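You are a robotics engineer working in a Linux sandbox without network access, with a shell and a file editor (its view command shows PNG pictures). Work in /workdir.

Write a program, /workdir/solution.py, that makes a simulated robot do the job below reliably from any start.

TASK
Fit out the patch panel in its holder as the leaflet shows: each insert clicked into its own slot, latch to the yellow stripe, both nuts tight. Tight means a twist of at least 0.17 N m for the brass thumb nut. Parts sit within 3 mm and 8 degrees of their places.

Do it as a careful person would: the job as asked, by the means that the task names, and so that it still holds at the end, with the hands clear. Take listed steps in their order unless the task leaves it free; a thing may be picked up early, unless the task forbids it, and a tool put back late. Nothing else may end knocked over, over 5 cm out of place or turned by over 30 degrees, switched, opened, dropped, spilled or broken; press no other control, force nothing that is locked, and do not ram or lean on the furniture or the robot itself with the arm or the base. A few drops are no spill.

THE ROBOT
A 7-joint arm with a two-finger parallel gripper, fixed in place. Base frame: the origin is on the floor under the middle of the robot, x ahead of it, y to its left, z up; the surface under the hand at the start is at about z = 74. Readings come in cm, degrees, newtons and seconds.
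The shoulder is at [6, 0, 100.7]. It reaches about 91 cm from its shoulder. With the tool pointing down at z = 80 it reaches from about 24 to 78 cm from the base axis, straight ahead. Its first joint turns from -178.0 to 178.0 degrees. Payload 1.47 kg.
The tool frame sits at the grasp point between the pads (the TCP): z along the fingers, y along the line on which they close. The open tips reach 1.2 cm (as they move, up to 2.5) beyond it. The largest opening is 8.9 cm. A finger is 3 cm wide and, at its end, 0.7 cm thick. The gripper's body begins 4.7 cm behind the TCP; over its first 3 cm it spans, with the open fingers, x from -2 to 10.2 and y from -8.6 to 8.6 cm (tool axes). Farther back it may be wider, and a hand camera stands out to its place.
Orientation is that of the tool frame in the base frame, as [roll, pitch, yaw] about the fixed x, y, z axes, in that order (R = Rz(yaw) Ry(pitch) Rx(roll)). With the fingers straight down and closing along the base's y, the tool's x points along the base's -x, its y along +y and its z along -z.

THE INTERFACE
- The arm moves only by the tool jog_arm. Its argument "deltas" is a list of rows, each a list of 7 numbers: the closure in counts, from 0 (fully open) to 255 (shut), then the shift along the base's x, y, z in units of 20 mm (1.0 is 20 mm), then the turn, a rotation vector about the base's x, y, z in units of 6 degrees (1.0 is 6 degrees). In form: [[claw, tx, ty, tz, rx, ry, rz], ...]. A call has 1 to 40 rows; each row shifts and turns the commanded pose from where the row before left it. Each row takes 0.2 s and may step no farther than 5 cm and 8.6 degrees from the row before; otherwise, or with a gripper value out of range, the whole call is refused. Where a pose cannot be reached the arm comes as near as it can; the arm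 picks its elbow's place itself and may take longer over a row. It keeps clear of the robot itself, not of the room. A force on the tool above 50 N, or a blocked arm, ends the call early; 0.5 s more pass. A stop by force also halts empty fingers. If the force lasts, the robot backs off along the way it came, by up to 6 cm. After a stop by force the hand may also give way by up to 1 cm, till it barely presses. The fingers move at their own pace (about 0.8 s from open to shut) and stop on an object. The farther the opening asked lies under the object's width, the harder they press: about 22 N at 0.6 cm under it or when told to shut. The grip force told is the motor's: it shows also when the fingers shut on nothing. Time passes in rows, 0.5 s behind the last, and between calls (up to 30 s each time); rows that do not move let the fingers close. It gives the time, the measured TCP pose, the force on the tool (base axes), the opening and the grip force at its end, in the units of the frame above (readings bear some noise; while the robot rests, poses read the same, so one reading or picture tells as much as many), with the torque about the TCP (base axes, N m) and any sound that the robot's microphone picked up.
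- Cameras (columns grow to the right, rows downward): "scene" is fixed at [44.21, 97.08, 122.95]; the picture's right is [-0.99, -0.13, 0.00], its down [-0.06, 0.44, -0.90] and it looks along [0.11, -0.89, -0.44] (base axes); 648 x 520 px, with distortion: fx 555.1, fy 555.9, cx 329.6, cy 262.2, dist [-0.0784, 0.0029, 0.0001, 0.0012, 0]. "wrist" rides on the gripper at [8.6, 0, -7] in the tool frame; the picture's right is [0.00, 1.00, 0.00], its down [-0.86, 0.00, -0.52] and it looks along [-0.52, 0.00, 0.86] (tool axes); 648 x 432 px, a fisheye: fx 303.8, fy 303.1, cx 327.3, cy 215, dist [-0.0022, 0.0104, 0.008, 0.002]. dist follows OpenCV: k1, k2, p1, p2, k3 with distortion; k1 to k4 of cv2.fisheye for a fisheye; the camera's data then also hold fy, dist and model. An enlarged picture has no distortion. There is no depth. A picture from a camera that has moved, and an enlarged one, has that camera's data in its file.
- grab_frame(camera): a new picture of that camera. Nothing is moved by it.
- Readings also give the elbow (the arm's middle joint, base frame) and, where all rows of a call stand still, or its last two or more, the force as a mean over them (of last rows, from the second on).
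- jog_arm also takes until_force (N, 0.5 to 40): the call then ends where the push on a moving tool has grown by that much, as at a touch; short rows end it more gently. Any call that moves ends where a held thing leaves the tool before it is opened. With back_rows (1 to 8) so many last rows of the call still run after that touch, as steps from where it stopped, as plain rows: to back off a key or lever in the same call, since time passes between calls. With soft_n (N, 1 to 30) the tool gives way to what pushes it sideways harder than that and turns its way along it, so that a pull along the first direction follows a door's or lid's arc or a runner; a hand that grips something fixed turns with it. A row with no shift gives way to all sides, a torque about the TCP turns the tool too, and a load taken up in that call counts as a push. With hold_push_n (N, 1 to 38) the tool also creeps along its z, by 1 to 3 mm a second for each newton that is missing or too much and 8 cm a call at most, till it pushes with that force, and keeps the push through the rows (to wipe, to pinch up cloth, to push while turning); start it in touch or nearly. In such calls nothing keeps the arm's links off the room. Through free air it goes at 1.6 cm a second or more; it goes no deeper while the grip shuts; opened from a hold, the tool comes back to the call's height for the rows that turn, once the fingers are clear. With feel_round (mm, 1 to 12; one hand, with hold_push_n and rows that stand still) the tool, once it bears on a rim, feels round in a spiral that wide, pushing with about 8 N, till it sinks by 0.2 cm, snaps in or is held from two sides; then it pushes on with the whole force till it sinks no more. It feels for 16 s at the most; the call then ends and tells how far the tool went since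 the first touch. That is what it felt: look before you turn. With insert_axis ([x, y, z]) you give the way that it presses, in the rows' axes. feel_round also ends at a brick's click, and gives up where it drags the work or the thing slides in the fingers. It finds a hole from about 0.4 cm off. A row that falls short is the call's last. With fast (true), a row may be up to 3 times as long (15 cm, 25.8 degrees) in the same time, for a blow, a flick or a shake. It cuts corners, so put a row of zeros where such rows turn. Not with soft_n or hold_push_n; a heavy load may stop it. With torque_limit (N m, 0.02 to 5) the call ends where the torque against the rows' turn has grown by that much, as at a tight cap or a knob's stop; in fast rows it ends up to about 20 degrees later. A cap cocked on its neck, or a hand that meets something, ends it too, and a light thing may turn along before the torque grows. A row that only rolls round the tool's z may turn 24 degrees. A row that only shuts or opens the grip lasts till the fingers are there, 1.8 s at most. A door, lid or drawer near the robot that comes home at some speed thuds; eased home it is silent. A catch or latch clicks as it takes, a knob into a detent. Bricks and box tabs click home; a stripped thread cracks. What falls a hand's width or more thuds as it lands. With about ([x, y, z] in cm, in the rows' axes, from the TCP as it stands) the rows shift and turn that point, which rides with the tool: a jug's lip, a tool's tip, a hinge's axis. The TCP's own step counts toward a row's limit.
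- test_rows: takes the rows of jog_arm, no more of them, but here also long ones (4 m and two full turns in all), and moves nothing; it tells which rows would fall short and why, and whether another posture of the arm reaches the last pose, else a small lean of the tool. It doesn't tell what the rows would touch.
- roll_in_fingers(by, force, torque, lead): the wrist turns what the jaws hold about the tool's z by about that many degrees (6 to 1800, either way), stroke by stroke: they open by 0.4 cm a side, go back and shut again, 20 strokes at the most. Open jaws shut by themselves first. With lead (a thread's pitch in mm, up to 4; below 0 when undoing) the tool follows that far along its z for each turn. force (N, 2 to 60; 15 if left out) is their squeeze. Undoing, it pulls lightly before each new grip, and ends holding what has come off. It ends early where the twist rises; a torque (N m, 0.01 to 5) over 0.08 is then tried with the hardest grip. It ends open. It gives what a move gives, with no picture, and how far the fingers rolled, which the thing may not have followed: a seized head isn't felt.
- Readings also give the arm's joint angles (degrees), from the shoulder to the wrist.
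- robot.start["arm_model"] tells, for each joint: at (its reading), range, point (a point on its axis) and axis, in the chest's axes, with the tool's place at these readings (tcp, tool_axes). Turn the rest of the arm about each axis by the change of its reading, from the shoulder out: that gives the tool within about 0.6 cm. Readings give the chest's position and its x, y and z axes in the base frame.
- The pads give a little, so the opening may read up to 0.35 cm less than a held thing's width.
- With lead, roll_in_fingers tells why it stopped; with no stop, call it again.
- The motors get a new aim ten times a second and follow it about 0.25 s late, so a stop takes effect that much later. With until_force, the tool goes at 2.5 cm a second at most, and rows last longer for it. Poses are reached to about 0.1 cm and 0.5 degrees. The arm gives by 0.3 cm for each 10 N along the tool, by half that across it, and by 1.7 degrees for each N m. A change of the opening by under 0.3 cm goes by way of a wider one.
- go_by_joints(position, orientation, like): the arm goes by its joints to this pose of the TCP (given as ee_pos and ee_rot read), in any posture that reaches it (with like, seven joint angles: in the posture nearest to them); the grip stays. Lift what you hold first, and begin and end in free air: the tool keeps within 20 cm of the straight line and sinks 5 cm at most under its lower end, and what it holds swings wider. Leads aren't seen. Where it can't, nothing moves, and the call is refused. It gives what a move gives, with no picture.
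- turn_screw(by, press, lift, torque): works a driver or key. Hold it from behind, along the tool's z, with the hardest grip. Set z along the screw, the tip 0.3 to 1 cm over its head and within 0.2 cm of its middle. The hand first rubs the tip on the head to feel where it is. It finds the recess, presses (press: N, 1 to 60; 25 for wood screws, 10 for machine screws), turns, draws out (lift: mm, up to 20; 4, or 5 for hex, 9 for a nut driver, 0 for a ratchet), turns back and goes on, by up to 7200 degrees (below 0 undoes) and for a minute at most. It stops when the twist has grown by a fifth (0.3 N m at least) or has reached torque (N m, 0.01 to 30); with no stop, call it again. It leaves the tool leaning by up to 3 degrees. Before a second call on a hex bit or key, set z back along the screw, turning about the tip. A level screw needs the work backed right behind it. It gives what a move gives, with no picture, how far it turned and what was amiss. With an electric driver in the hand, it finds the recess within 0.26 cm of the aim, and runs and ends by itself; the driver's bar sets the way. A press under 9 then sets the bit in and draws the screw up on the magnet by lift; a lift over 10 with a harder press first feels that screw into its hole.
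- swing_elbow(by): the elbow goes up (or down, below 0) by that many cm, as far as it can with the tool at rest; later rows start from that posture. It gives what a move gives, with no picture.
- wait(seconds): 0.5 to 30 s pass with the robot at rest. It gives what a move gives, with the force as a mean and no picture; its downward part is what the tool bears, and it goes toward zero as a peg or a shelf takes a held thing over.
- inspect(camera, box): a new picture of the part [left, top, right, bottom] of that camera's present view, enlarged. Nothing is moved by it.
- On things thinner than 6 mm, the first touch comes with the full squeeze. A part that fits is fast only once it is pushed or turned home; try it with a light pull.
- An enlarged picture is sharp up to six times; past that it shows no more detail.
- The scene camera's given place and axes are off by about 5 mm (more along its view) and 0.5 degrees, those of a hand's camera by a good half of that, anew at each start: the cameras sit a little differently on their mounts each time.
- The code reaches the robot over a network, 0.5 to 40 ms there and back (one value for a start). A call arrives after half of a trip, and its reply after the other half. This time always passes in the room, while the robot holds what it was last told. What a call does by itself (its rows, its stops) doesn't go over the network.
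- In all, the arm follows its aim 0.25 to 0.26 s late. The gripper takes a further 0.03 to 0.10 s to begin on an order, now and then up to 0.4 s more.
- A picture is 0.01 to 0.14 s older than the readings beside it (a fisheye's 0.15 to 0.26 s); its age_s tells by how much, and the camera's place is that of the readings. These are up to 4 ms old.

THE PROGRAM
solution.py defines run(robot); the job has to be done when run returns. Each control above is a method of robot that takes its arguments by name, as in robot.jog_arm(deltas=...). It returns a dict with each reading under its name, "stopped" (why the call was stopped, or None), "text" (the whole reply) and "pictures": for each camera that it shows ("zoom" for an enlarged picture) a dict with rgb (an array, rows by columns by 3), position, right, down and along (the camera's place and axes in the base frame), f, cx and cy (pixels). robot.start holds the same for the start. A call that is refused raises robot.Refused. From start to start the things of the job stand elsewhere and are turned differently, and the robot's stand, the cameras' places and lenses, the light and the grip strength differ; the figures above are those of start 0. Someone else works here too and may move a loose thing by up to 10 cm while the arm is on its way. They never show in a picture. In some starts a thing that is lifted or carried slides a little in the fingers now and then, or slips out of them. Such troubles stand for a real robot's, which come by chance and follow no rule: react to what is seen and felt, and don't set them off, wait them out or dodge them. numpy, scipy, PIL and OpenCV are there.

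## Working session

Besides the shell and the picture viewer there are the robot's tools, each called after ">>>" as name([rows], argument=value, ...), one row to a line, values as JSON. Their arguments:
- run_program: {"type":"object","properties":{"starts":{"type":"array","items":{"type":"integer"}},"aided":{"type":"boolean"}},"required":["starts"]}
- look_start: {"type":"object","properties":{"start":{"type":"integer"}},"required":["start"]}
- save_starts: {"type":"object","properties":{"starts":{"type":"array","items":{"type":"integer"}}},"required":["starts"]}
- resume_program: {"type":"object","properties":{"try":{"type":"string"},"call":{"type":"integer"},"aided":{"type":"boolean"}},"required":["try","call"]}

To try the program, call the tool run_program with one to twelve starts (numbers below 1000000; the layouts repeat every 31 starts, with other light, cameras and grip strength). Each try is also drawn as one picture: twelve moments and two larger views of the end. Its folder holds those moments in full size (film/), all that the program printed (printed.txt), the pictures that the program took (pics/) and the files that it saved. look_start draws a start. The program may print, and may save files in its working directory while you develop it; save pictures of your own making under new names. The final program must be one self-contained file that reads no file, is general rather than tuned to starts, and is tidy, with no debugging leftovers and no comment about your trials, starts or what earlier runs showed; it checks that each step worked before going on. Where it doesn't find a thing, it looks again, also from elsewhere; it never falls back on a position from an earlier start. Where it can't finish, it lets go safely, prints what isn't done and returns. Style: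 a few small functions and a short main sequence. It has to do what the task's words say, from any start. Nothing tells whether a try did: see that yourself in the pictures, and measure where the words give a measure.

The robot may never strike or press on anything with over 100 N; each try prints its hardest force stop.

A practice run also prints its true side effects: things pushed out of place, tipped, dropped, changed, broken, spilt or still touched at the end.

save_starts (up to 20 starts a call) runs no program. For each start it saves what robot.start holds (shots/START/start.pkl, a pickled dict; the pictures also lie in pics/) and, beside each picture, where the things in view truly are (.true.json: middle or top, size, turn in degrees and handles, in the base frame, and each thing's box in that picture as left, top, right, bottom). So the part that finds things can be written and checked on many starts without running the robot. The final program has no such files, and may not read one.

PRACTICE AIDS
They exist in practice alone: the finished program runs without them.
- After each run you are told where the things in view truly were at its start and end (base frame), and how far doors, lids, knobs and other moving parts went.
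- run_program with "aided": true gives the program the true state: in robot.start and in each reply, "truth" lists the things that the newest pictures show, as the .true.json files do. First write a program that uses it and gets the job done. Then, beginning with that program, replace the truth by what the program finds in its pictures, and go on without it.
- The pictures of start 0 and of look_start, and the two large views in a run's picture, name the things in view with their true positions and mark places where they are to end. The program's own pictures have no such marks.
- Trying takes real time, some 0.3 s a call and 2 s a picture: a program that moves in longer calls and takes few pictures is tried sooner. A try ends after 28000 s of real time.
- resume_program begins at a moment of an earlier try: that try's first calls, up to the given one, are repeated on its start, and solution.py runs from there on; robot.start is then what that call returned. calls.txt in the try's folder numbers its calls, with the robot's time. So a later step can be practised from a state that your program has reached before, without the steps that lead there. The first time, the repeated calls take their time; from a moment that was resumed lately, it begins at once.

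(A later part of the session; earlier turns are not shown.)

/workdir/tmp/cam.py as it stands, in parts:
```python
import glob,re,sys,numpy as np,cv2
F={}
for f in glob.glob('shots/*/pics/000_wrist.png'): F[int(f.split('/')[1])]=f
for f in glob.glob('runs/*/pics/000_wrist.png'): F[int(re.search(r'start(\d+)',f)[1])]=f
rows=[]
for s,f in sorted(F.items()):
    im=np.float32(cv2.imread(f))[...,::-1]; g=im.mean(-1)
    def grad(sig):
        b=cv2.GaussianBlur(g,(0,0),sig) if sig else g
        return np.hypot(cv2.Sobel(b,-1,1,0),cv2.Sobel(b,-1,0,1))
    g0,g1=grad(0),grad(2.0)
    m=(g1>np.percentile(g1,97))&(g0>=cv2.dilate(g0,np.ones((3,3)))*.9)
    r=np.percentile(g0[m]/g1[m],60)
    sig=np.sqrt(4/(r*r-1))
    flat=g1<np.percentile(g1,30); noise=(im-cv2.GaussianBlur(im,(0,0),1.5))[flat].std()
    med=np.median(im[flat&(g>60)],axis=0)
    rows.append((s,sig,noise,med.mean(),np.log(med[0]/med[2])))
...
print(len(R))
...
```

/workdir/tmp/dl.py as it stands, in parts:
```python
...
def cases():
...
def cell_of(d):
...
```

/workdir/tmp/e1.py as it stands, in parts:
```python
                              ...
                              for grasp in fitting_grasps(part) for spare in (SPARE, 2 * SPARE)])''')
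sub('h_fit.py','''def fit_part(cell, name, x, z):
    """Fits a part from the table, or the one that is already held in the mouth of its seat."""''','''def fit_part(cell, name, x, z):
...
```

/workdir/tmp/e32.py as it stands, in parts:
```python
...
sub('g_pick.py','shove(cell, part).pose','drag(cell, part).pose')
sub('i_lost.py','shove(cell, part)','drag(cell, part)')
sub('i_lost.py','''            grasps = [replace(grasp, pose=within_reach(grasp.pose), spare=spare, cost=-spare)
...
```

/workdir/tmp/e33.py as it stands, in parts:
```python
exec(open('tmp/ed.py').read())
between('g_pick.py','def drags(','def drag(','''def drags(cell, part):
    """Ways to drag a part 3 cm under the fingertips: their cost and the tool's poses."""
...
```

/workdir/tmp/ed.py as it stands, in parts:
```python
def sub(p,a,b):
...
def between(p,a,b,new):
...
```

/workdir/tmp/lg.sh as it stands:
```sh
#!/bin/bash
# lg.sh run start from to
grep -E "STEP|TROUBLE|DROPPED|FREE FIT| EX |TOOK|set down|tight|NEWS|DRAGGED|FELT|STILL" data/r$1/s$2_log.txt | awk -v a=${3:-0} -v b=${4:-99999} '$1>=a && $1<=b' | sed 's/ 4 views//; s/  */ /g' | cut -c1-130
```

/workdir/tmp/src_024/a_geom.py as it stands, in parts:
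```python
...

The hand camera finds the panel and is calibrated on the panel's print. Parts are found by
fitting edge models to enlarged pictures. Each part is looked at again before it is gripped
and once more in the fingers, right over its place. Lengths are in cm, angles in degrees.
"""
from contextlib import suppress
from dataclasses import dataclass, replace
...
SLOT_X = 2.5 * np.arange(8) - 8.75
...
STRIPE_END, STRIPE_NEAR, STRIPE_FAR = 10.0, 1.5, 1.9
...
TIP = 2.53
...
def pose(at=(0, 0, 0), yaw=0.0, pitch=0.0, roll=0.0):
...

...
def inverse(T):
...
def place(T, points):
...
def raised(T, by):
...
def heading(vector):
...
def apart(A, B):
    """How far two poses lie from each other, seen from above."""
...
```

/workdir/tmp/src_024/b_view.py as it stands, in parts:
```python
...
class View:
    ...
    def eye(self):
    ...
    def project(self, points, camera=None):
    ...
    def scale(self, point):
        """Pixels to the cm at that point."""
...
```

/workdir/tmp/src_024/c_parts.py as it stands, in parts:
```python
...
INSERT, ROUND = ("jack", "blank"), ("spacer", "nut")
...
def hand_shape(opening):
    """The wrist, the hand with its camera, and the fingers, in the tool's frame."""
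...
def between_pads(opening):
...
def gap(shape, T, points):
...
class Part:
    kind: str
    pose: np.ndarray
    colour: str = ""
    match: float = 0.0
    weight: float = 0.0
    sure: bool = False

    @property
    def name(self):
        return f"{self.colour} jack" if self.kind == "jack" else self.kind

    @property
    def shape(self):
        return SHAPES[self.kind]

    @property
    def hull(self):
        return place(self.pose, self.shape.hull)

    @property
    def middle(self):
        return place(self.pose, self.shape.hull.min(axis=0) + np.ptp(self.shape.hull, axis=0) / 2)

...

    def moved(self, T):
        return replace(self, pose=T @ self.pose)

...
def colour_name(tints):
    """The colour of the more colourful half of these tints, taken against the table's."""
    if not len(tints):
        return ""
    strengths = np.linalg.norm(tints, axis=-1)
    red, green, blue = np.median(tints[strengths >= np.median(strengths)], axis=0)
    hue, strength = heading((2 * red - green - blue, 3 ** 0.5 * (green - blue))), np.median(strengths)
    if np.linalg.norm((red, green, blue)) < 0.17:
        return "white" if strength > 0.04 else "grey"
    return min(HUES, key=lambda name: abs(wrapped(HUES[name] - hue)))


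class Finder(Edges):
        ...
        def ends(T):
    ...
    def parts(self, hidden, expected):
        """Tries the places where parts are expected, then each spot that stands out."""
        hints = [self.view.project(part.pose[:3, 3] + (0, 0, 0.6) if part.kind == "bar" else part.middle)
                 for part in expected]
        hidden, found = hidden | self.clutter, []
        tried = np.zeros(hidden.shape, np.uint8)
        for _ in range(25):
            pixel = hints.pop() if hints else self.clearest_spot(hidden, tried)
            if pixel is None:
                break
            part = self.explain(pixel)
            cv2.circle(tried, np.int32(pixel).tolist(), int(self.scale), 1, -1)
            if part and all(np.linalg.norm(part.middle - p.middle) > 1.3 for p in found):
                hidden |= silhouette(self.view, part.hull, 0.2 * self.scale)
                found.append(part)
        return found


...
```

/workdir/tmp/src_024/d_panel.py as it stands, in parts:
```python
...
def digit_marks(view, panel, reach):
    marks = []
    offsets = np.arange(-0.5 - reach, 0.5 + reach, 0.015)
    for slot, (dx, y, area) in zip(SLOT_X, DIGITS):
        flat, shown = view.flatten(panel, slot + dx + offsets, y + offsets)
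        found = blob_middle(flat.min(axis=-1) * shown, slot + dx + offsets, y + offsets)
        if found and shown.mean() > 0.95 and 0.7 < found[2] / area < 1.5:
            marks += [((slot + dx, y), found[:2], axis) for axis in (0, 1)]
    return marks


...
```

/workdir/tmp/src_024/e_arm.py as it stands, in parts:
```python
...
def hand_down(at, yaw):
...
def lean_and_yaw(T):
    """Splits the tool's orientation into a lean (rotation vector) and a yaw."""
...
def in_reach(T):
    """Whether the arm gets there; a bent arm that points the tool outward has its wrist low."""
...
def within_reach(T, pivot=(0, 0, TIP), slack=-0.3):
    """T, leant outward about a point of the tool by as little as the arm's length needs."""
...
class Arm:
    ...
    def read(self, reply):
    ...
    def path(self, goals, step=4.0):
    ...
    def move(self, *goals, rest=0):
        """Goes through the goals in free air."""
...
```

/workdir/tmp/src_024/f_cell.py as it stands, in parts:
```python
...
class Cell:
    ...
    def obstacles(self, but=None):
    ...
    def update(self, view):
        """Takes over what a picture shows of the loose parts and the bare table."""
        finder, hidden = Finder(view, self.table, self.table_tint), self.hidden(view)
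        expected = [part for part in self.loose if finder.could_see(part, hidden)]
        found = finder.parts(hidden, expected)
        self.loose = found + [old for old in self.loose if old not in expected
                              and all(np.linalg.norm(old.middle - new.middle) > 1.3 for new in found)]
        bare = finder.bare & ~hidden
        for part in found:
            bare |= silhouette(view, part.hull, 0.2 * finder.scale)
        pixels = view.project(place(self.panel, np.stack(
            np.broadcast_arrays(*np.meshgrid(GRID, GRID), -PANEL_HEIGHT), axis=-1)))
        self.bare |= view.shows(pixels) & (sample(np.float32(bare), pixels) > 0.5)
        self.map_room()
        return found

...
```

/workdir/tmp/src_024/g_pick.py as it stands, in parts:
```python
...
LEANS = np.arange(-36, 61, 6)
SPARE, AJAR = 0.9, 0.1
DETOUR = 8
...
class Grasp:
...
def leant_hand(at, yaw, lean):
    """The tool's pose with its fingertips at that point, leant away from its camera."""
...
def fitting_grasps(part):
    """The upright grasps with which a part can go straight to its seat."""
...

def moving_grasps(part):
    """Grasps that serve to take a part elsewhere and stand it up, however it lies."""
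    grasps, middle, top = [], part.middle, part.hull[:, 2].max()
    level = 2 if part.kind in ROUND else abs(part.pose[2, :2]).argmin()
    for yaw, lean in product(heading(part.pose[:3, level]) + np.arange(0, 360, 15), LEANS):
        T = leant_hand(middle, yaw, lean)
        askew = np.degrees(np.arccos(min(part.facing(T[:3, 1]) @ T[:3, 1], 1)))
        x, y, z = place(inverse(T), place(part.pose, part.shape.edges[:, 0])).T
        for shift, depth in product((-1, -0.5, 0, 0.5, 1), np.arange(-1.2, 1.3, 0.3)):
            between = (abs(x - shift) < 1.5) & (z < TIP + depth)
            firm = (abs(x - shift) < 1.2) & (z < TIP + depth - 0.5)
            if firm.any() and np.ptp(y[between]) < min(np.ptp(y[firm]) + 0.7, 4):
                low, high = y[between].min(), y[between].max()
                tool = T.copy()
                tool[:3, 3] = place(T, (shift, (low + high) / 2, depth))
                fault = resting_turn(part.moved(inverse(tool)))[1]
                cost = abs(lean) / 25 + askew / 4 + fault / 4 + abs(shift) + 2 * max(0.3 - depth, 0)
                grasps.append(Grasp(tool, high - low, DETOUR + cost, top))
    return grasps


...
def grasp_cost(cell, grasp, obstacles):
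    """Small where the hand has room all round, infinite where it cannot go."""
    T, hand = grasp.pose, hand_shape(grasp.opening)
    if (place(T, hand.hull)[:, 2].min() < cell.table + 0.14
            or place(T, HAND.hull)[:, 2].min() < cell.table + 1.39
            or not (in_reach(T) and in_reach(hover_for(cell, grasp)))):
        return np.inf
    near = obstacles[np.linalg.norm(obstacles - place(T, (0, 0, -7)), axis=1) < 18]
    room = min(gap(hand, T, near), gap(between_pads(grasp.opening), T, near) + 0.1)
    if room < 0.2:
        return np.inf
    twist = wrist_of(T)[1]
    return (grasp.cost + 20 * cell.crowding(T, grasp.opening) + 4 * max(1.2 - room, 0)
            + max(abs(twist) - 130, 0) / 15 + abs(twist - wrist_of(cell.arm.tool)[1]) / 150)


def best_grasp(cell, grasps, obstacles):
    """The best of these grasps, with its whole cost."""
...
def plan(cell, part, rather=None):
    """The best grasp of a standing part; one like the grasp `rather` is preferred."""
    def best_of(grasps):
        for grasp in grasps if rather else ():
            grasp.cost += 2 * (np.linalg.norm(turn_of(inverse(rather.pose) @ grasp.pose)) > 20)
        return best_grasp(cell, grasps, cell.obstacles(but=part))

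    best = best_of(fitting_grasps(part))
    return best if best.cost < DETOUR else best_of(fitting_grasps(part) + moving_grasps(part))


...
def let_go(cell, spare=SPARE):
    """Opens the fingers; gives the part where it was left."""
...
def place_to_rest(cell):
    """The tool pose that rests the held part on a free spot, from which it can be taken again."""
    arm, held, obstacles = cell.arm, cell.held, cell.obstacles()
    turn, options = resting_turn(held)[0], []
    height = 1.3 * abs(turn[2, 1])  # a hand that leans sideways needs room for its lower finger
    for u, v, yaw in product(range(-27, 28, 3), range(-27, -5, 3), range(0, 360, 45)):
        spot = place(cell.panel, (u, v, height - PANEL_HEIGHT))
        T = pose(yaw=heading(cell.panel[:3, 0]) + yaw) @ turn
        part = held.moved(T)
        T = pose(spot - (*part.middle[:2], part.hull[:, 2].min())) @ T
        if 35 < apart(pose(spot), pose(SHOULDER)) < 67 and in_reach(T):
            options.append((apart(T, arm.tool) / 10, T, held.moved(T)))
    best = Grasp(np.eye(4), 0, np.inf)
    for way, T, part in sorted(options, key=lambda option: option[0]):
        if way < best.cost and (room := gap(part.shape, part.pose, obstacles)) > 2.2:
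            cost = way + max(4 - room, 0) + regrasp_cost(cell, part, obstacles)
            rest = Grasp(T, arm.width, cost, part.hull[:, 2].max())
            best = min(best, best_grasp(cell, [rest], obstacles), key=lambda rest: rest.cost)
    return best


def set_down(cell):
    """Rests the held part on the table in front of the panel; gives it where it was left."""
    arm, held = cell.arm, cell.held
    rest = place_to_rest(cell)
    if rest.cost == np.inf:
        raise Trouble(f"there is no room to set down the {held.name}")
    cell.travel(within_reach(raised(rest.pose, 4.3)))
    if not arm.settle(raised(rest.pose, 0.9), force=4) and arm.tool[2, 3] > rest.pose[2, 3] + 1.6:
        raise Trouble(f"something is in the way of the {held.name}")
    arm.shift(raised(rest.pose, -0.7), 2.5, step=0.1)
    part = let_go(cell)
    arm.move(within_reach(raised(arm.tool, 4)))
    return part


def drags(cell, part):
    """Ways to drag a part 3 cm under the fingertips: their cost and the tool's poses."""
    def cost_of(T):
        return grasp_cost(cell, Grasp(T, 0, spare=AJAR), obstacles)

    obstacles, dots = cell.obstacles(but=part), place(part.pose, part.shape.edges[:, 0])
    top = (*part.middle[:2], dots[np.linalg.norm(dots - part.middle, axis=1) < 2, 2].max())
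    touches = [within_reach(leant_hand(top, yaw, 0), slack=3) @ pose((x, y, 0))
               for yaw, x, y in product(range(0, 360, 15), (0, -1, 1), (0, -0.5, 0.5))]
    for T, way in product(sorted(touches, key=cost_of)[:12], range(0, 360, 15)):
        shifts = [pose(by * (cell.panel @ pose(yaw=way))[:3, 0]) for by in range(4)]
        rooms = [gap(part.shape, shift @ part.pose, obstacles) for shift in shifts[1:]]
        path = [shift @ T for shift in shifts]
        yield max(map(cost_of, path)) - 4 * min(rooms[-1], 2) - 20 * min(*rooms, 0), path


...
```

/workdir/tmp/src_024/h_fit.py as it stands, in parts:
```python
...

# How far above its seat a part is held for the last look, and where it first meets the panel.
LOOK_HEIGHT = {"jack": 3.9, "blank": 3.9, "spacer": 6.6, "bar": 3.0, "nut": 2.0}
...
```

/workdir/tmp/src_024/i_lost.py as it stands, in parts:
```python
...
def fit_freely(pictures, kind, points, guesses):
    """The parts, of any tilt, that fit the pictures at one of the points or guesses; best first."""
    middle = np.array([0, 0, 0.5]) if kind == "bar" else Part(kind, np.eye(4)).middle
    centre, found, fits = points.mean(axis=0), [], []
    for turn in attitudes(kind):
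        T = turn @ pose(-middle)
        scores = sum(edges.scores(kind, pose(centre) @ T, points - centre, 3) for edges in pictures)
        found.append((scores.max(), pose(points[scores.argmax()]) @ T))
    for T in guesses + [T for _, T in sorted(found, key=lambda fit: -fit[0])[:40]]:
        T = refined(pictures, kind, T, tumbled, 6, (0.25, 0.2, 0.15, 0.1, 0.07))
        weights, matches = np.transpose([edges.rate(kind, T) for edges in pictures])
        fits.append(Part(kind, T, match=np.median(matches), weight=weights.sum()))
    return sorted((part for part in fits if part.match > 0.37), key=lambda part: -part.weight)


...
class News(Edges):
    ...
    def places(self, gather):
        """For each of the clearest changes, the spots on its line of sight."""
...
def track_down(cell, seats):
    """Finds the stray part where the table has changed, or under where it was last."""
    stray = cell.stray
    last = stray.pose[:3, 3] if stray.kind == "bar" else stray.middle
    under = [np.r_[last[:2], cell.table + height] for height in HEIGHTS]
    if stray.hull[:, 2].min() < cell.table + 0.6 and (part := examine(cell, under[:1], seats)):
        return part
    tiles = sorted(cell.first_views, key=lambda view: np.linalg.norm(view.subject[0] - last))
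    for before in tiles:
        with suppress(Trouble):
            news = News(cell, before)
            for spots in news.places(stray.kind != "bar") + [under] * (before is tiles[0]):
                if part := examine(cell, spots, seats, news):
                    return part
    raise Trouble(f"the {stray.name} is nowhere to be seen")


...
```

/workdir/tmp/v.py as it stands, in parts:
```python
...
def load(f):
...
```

```bash
cd /workdir && cat > tmp/e34.py <<'E'
exec(open('tmp/ed.py').read())
sub('d_panel.py','''    offsets = np.arange(-0.5 - reach, 0.5 + reach, 0.015)
''','''    offsets = np.arange(-0.5 - reach, 0.5 + reach, 0.015)
    blur = 3 / view.scale(panel[:3, 3])  # a digit looks fatter from afar
''')
sub('d_panel.py','0.7 < found[2] / area < 1.5:','0.7 * area < found[2] < 1.3 * area + blur:')
between('g_pick.py','def moving_grasps','        askew =','''def moving_grasps(part, panel):
    """Grasps that serve to take a part elsewhere and stand it up, however it lies."""
    grasps, middle, top = [], part.middle, part.hull[:, 2].max()
    level = 2 if part.kind in ROUND else abs(part.pose[2, :2]).argmin()
    ways = list(product([middle], heading(part.pose[:3, level]) + np.arange(0, 360, 15), LEANS))
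    # Between two inserts the fingers only fit in line with the slot.
    u, v, z = place(inverse(panel), middle)
    if abs(u) < STRIPE_END and abs(v) < 3:
        in_line = place(panel, (SLOT_X[abs(SLOT_X - u).argmin()], v, z))
        ways += product([in_line], heading(panel[:3, 0]) + np.array([0, 180]), [0])
    for at, yaw, lean in ways:
        T = leant_hand(at, yaw, lean)
''')
sub('g_pick.py','''    return best if best.cost < DETOUR else best_of(fitting_grasps(part) + moving_grasps(part))
''','''    if best.cost < DETOUR:
        return best
    return best_of(fitting_grasps(part) + moving_grasps(part, cell.panel))
''')
sub('i_lost.py','moving_grasps(part)','moving_grasps(part, cell.panel)')
sub('g_pick.py','product(range(-27, 28, 3)','product(range(-24, 28, 3)')
sub('g_pick.py','''    part = let_go(cell)
    arm.move(within_reach(raised(arm.tool, 4)))
''','''    part = let_go(cell)
    drawn_out = arm.aim @ pose((0, 0, -2.5 * abs(arm.aim[2, 1])))  # frees a finger under the part
    arm.move(drawn_out, within_reach(raised(drawn_out, 4)))
''')
sub('g_pick.py','''        yield max(map(cost_of, path)) - 4 * min(rooms[-1], 2) - 20 * min(*rooms, 0), path
''','''        afield = apart(path[-1], cell.panel @ pose((0, -12, 0))) / 2
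        yield max(map(cost_of, path)) + afield - 4 * min(rooms[-1], 2) - 20 * min(*rooms, 0), path
''')
sub('i_lost.py','''            for spots in news.places(stray.kind != "bar") + [under] * (before is tiles[0]):
''','''            places = sorted(news.places(stray.kind != "bar"),
                            key=lambda spots: np.linalg.norm(spots[0] - last))
            for spots in places + [under] * (before is tiles[0]):
''')
E
python tmp/e34.py; cat > tmp/h3.py <<'E'
exec(open('/workdir/tmp/dl.py').read())
for r,s,n in ((22,198,156),(22,205,109),(24,213,288),(24,213,320),(24,213,444),(24,208,350),(24,208,358)):
    d=load(sorted(glob.glob(f'data/r{r}/s{s}_v{n:04d}_*near.pkl'))[0]); c=cell_of(d); c.arm.tool=d['tool']; c.arm.width=2
    p=Part(d['stray'][0],d['result']); g=best_grasp(c,moving_grasps(p,c.panel),c.obstacles())
    T=inverse(c.panel)@g.pose
    print(s,'%.1f'%g.cost,'w %.1f'%g.width,place(T,(0,0,TIP)).round(2),round(heading(T[:3,0])),lean_and_yaw(T)[0].round(),[(q.name,place(inverse(c.panel),q.middle).round(1).tolist()) for q in c.loose if np.linalg.norm(q.middle-p.middle)<5])
E
OMP_NUM_THREADS=1 python tmp/h3.py;  OMP_NUM_THREADS=1 python tmp/g6.py 208:350 213:288
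```

```text
198 inf w 0.0 [ 20.87 -67.6  -73.72] 90 [ 0. -0.  0.] [('orange jack', [-2.5, 6.5, -0.5])]
205 46.3 w 3.0 [-3.75 -0.17  0.43] 0 [-0.  0.  0.] []
213 inf w 0.0 [ 30.95 -62.49 -73.7 ] 90 [ 0. -0.  0.] []
213 inf w 0.0 [ 30.95 -62.49 -73.7 ] 90 [ 0. -0.  0.] []
213 inf w 0.0 [ 30.95 -62.49 -73.7 ] 90 [ 0. -0.  0.] []
208 46.5 w 1.9 [-0.06 -6.55 -1.16] 177 [ -2. -30.  -0.] [('spacer', [2.1, -7.0, -0.4])]
208 46.6 w 1.9 [-0.05 -6.56 -1.17] 177 [ -2. -30.  -0.] [('spacer', [2.1, -7.0, -0.4])]
```

View /workdir/tmp/o.png

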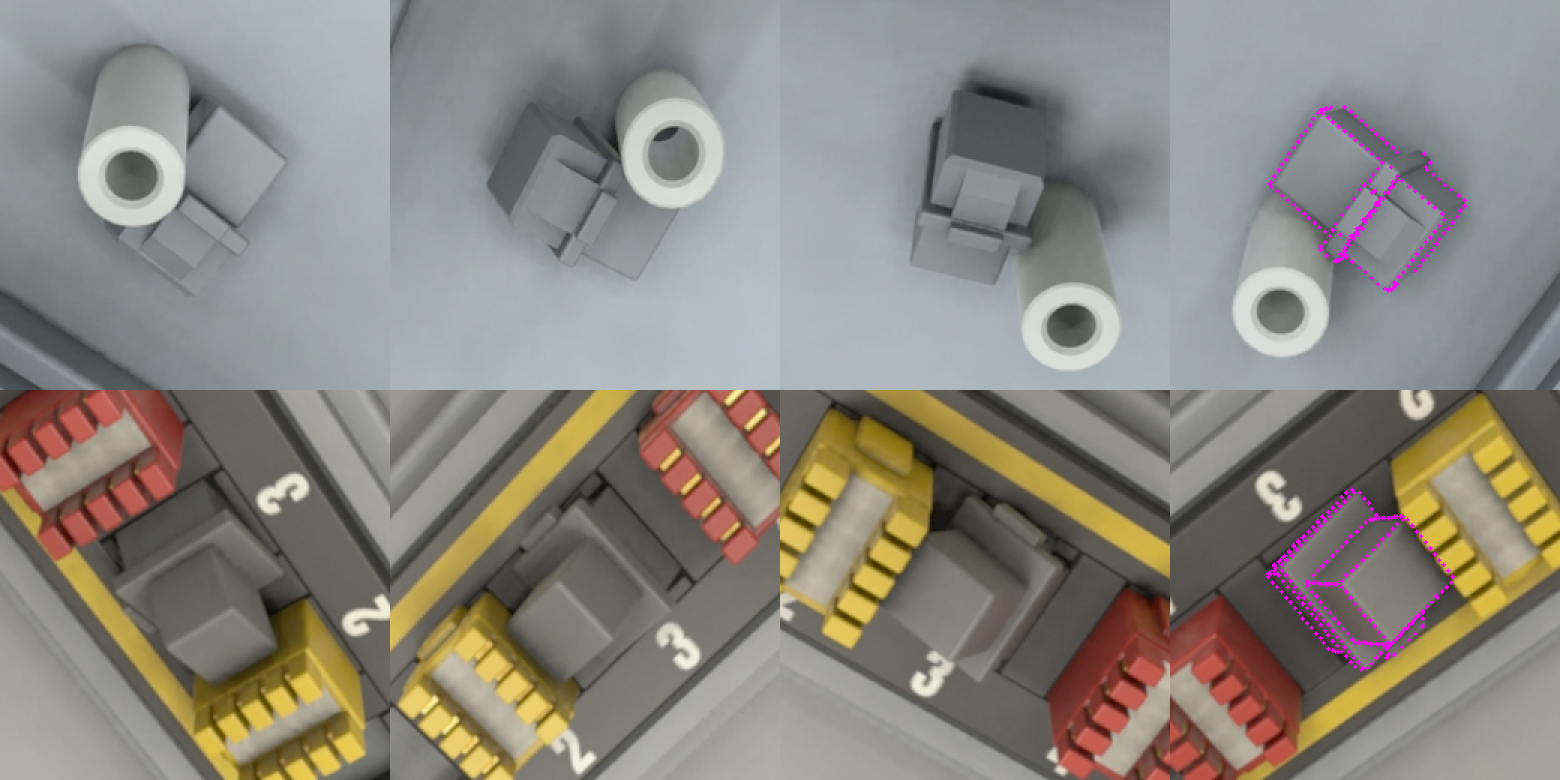

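```bash
cd /workdir && cat > tmp/h6.py <<'E'
exec(open('/workdir/tmp/dl.py').read())
d=load(sorted(glob.glob(f'data/r24/s213_v0288_*near.pkl'))[0]); c=cell_of(d); c.arm.tool=d['tool']; c.arm.width=2
p=Part(d['stray'][0],d['result']); ob=c.obstacles()
print([place(inverse(c.panel),q.pose[:3,3]).round(2) for q in c.fitted])
for g in moving_grasps(p,c.panel):
    T=inverse(c.panel)@g.pose; at=place(T,(0,0,TIP))
    if abs(at[0]+3.75)<.01 and abs(heading(T[:3,0]))<1: print(at.round(2),'%.1f w %.2f hand %.2f pads %.2f'%(g.cost,g.width,gap(hand_shape(g.opening),g.pose,ob),gap(between_pads(g.opening),g.pose,ob)),in_reach(g.pose))
E
OMP_NUM_THREADS=1 python tmp/h6.py
```

```text
[array([-1.31, -0.03, -0.9 ]), array([-6.25, -0.  , -0.9 ])]
[-3.75  0.09  0.17] 9.8 w 2.27 hand -0.18 pads -1.31 False
[-3.76  0.01  1.64] 12.7 w 1.20 hand -1.64 pads -0.91 False
[-3.75 -0.    1.56] 10.9 w 1.22 hand 0.09 pads 0.09 True
[-3.75 -0.    1.26] 10.3 w 1.22 hand 0.09 pads 0.09 True
[-3.75  0.08  0.36] 9.4 w 2.28 hand 0.40 pads 0.09 True
[-3.75  0.08  0.06] 10.9 w 2.29 hand 0.10 pads 0.09 True
[-3.75  0.08 -0.24] 13.9 w 2.29 hand -0.18 pads 0.09 True
[-3.75  0.08 -0.54] 48.5 w 2.29 hand -0.18 pads 0.09 True
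```

```bash
cd /workdir && cat > tmp/e35.py <<'E'
exec(open('tmp/ed.py').read())
sub('g_pick.py','T, near) + 0.1)','T, near) + 0.2)')
between('a_geom.py','The hand camera finds','"""\nfrom','''The hand camera finds the panel and is calibrated on the panel's print. Parts are found by
fitting edge models to enlarged pictures. Each part is looked at again before it is gripped,
and the panel again before the part goes in. A part that slips is searched for, stood up and
fitted anew. Lengths are in cm, angles in degrees.
''')
sub('h_fit.py','# How far above its seat a part is held for the last look, and where it first meets the panel.','# How far above its seat a part is held for the look at the panel, and where it first meets it.')
E
python tmp/e35.py; ./build.sh final; awk 'length>100{print FILENAME":"FNR": "$0}' src/[a-wz]_*.py
```

```text
1653 solution.py
src/c_parts.py:76:         inside = np.linalg.norm((points + nearest * rays)[..., :2], axis=-1) < self.discs[:, 0] - 0.01
src/c_parts.py:280:     hue, strength = heading((2 * red - green - blue, 3 ** 0.5 * (green - blue))), np.median(strengths)
src/c_parts.py:373:         hints = [self.view.project(part.pose[:3, 3] + (0, 0, 0.6) if part.kind == "bar" else part.middle)
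src/f_cell.py:34:         free = cv2.morphologyEx(np.uint8(self.bare | self.in_front), cv2.MORPH_CLOSE, np.ones((5, 5)))
src/f_cell.py:110:                               and all(np.linalg.norm(old.middle - new.middle) > 1.3 for new in found)]
src/g_pick.py:47:         return pose(roll=-50 * held.pose[1, 2]) @ hand_down((0, 0, 0), 0), 100 * abs(held.pose[2, 0])
src/g_pick.py:148:     least, most = (grasp.width - 0.4, grasp.width + 0.15) if grasp.fits else (0.8, grasp.width + 0.4)
src/i_lost.py:140:             grasps = [replace(grasp, pose=within_reach(grasp.pose, slack=1), spare=spare, cost=-spare)
```

```bash
cd /workdir && cat > tmp/e36.py <<'E'
exec(open('tmp/ed.py').read())
sub('c_parts.py','''        inside = np.linalg.norm((points + nearest * rays)[..., :2], axis=-1) < self.discs[:, 0] - 0.01
        return edges[~np.any(inside & (ends[..., 1] > 0), axis=1)]
''','''        radii = np.linalg.norm((points + nearest * rays)[..., :2], axis=-1)
        return edges[~np.any((radii < self.discs[:, 0] - 0.01) & (ends[..., 1] > 0), axis=1)]
''')
sub('c_parts.py','''    hue, strength = heading((2 * red - green - blue, 3 ** 0.5 * (green - blue))), np.median(strengths)
    if np.linalg.norm((red, green, blue)) < 0.17:
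        return "white" if strength > 0.04 else "grey"
''','''    if np.linalg.norm((red, green, blue)) < 0.17:
        return "white" if np.median(strengths) > 0.04 else "grey"
    hue = heading((2 * red - green - blue, 3 ** 0.5 * (green - blue)))
''')
sub('c_parts.py','''        hints = [self.view.project(part.pose[:3, 3] + (0, 0, 0.6) if part.kind == "bar" else part.middle)
                 for part in expected]
''','''        hints = [self.view.project(part.landmark) for part in expected]
''')
sub('c_parts.py','''    @property
    def tilt(self):
''','''    @property
    def landmark(self):
        """The point by which the part is found: its middle, or the bar's hole."""
        return place(self.pose, (0, 0, 0.5)) if self.kind == "bar" else self.middle

    @property
    def tilt(self):
''')
sub('i_lost.py','''    middle = np.array([0, 0, 0.5]) if kind == "bar" else Part(kind, np.eye(4)).middle
''','')
sub('i_lost.py','T = turn @ pose(-middle)','T = turn @ pose(-Part(kind, np.eye(4)).landmark)')
sub('i_lost.py','''    stray = cell.stray
    last = stray.pose[:3, 3] if stray.kind == "bar" else stray.middle
''','''    stray, last = cell.stray, cell.stray.landmark
''')
sub('f_cell.py','''        free = cv2.morphologyEx(np.uint8(self.bare | self.in_front), cv2.MORPH_CLOSE, np.ones((5, 5)))
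        free = cv2.morphologyEx(free, cv2.MORPH_OPEN, np.ones((5, 5)))
''','''        free = np.uint8(self.bare | self.in_front)
        for operation in (cv2.MORPH_CLOSE, cv2.MORPH_OPEN):
            free = cv2.morphologyEx(free, operation, np.ones((5, 5)))
''')
sub('f_cell.py','''        self.loose = found + [old for old in self.loose if old not in expected
                              and all(np.linalg.norm(old.middle - new.middle) > 1.3 for new in found)]
''','''        self.loose = found + [old for old in self.loose
                              if old not in expected and old.clear_of(found)]
''')
sub('c_parts.py','if part and all(np.linalg.norm(part.middle - p.middle) > 1.3 for p in found):','if part and part.clear_of(found):')
sub('c_parts.py','''    def moved(self, T):
''','''    def clear_of(self, others):
        return all(np.linalg.norm(self.middle - other.middle) > 1.3 for other in others)

    def moved(self, T):
''')
sub('g_pick.py','''        return pose(roll=-50 * held.pose[1, 2]) @ hand_down((0, 0, 0), 0), 100 * abs(held.pose[2, 0])
''','''        return pose(roll=180 - 50 * held.pose[1, 2]), 100 * abs(held.pose[2, 0])
''')
sub('g_pick.py','''    least, most = (grasp.width - 0.4, grasp.width + 0.15) if grasp.fits else (0.8, grasp.width + 0.4)
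    if not least < arm.width < most:
''','''    least, over = (grasp.width - 0.4, 0.15) if grasp.fits else (0.8, 0.4)
    if not least < arm.width < grasp.width + over:
''')
sub('i_lost.py','''            grasps = [replace(grasp, pose=within_reach(grasp.pose, slack=1), spare=spare, cost=-spare)
                      for grasp in fitting_grasps(part) for spare in (SPARE, 2 * SPARE)]
''','''            grasps = [replace(grasp, pose=within_reach(grasp.pose, slack=1), spare=room, cost=-room)
                      for grasp in fitting_grasps(part) for room in (SPARE, 2 * SPARE)]
''')
E
python tmp/e36.py; ./build.sh; awk 'length>100{print FILENAME":"FNR": "$0}' src/[a-wz]_*.py; OMP_NUM_THREADS=1 python tmp/h3.py
```

```text
1735 solution.py
198 inf w 0.0 [ 20.87 -67.6  -73.72] 90 [ 0. -0.  0.] [('orange jack', [-2.5, 6.5, -0.5])]
205 45.9 w 3.0 [-3.75 -0.17  0.43] 0 [-0.  0.  0.] []
213 13.3 w 2.3 [-3.75  0.08  0.36] 0 [-0.  0.  0.] []
213 13.0 w 2.3 [-3.75  0.03  0.36] 0 [-0.  0.  0.] []
213 13.1 w 2.3 [-3.75  0.07  0.37] 0 [-0.  0.  0.] []
208 46.1 w 1.9 [-0.06 -6.55 -1.16] 177 [ -2. -30.  -0.] [('spacer', [2.1, -7.0, -0.4])]
208 46.2 w 1.9 [-0.05 -6.56 -1.17] 177 [ -2. -30.  -0.] [('spacer', [2.1, -7.0, -0.4])]
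```

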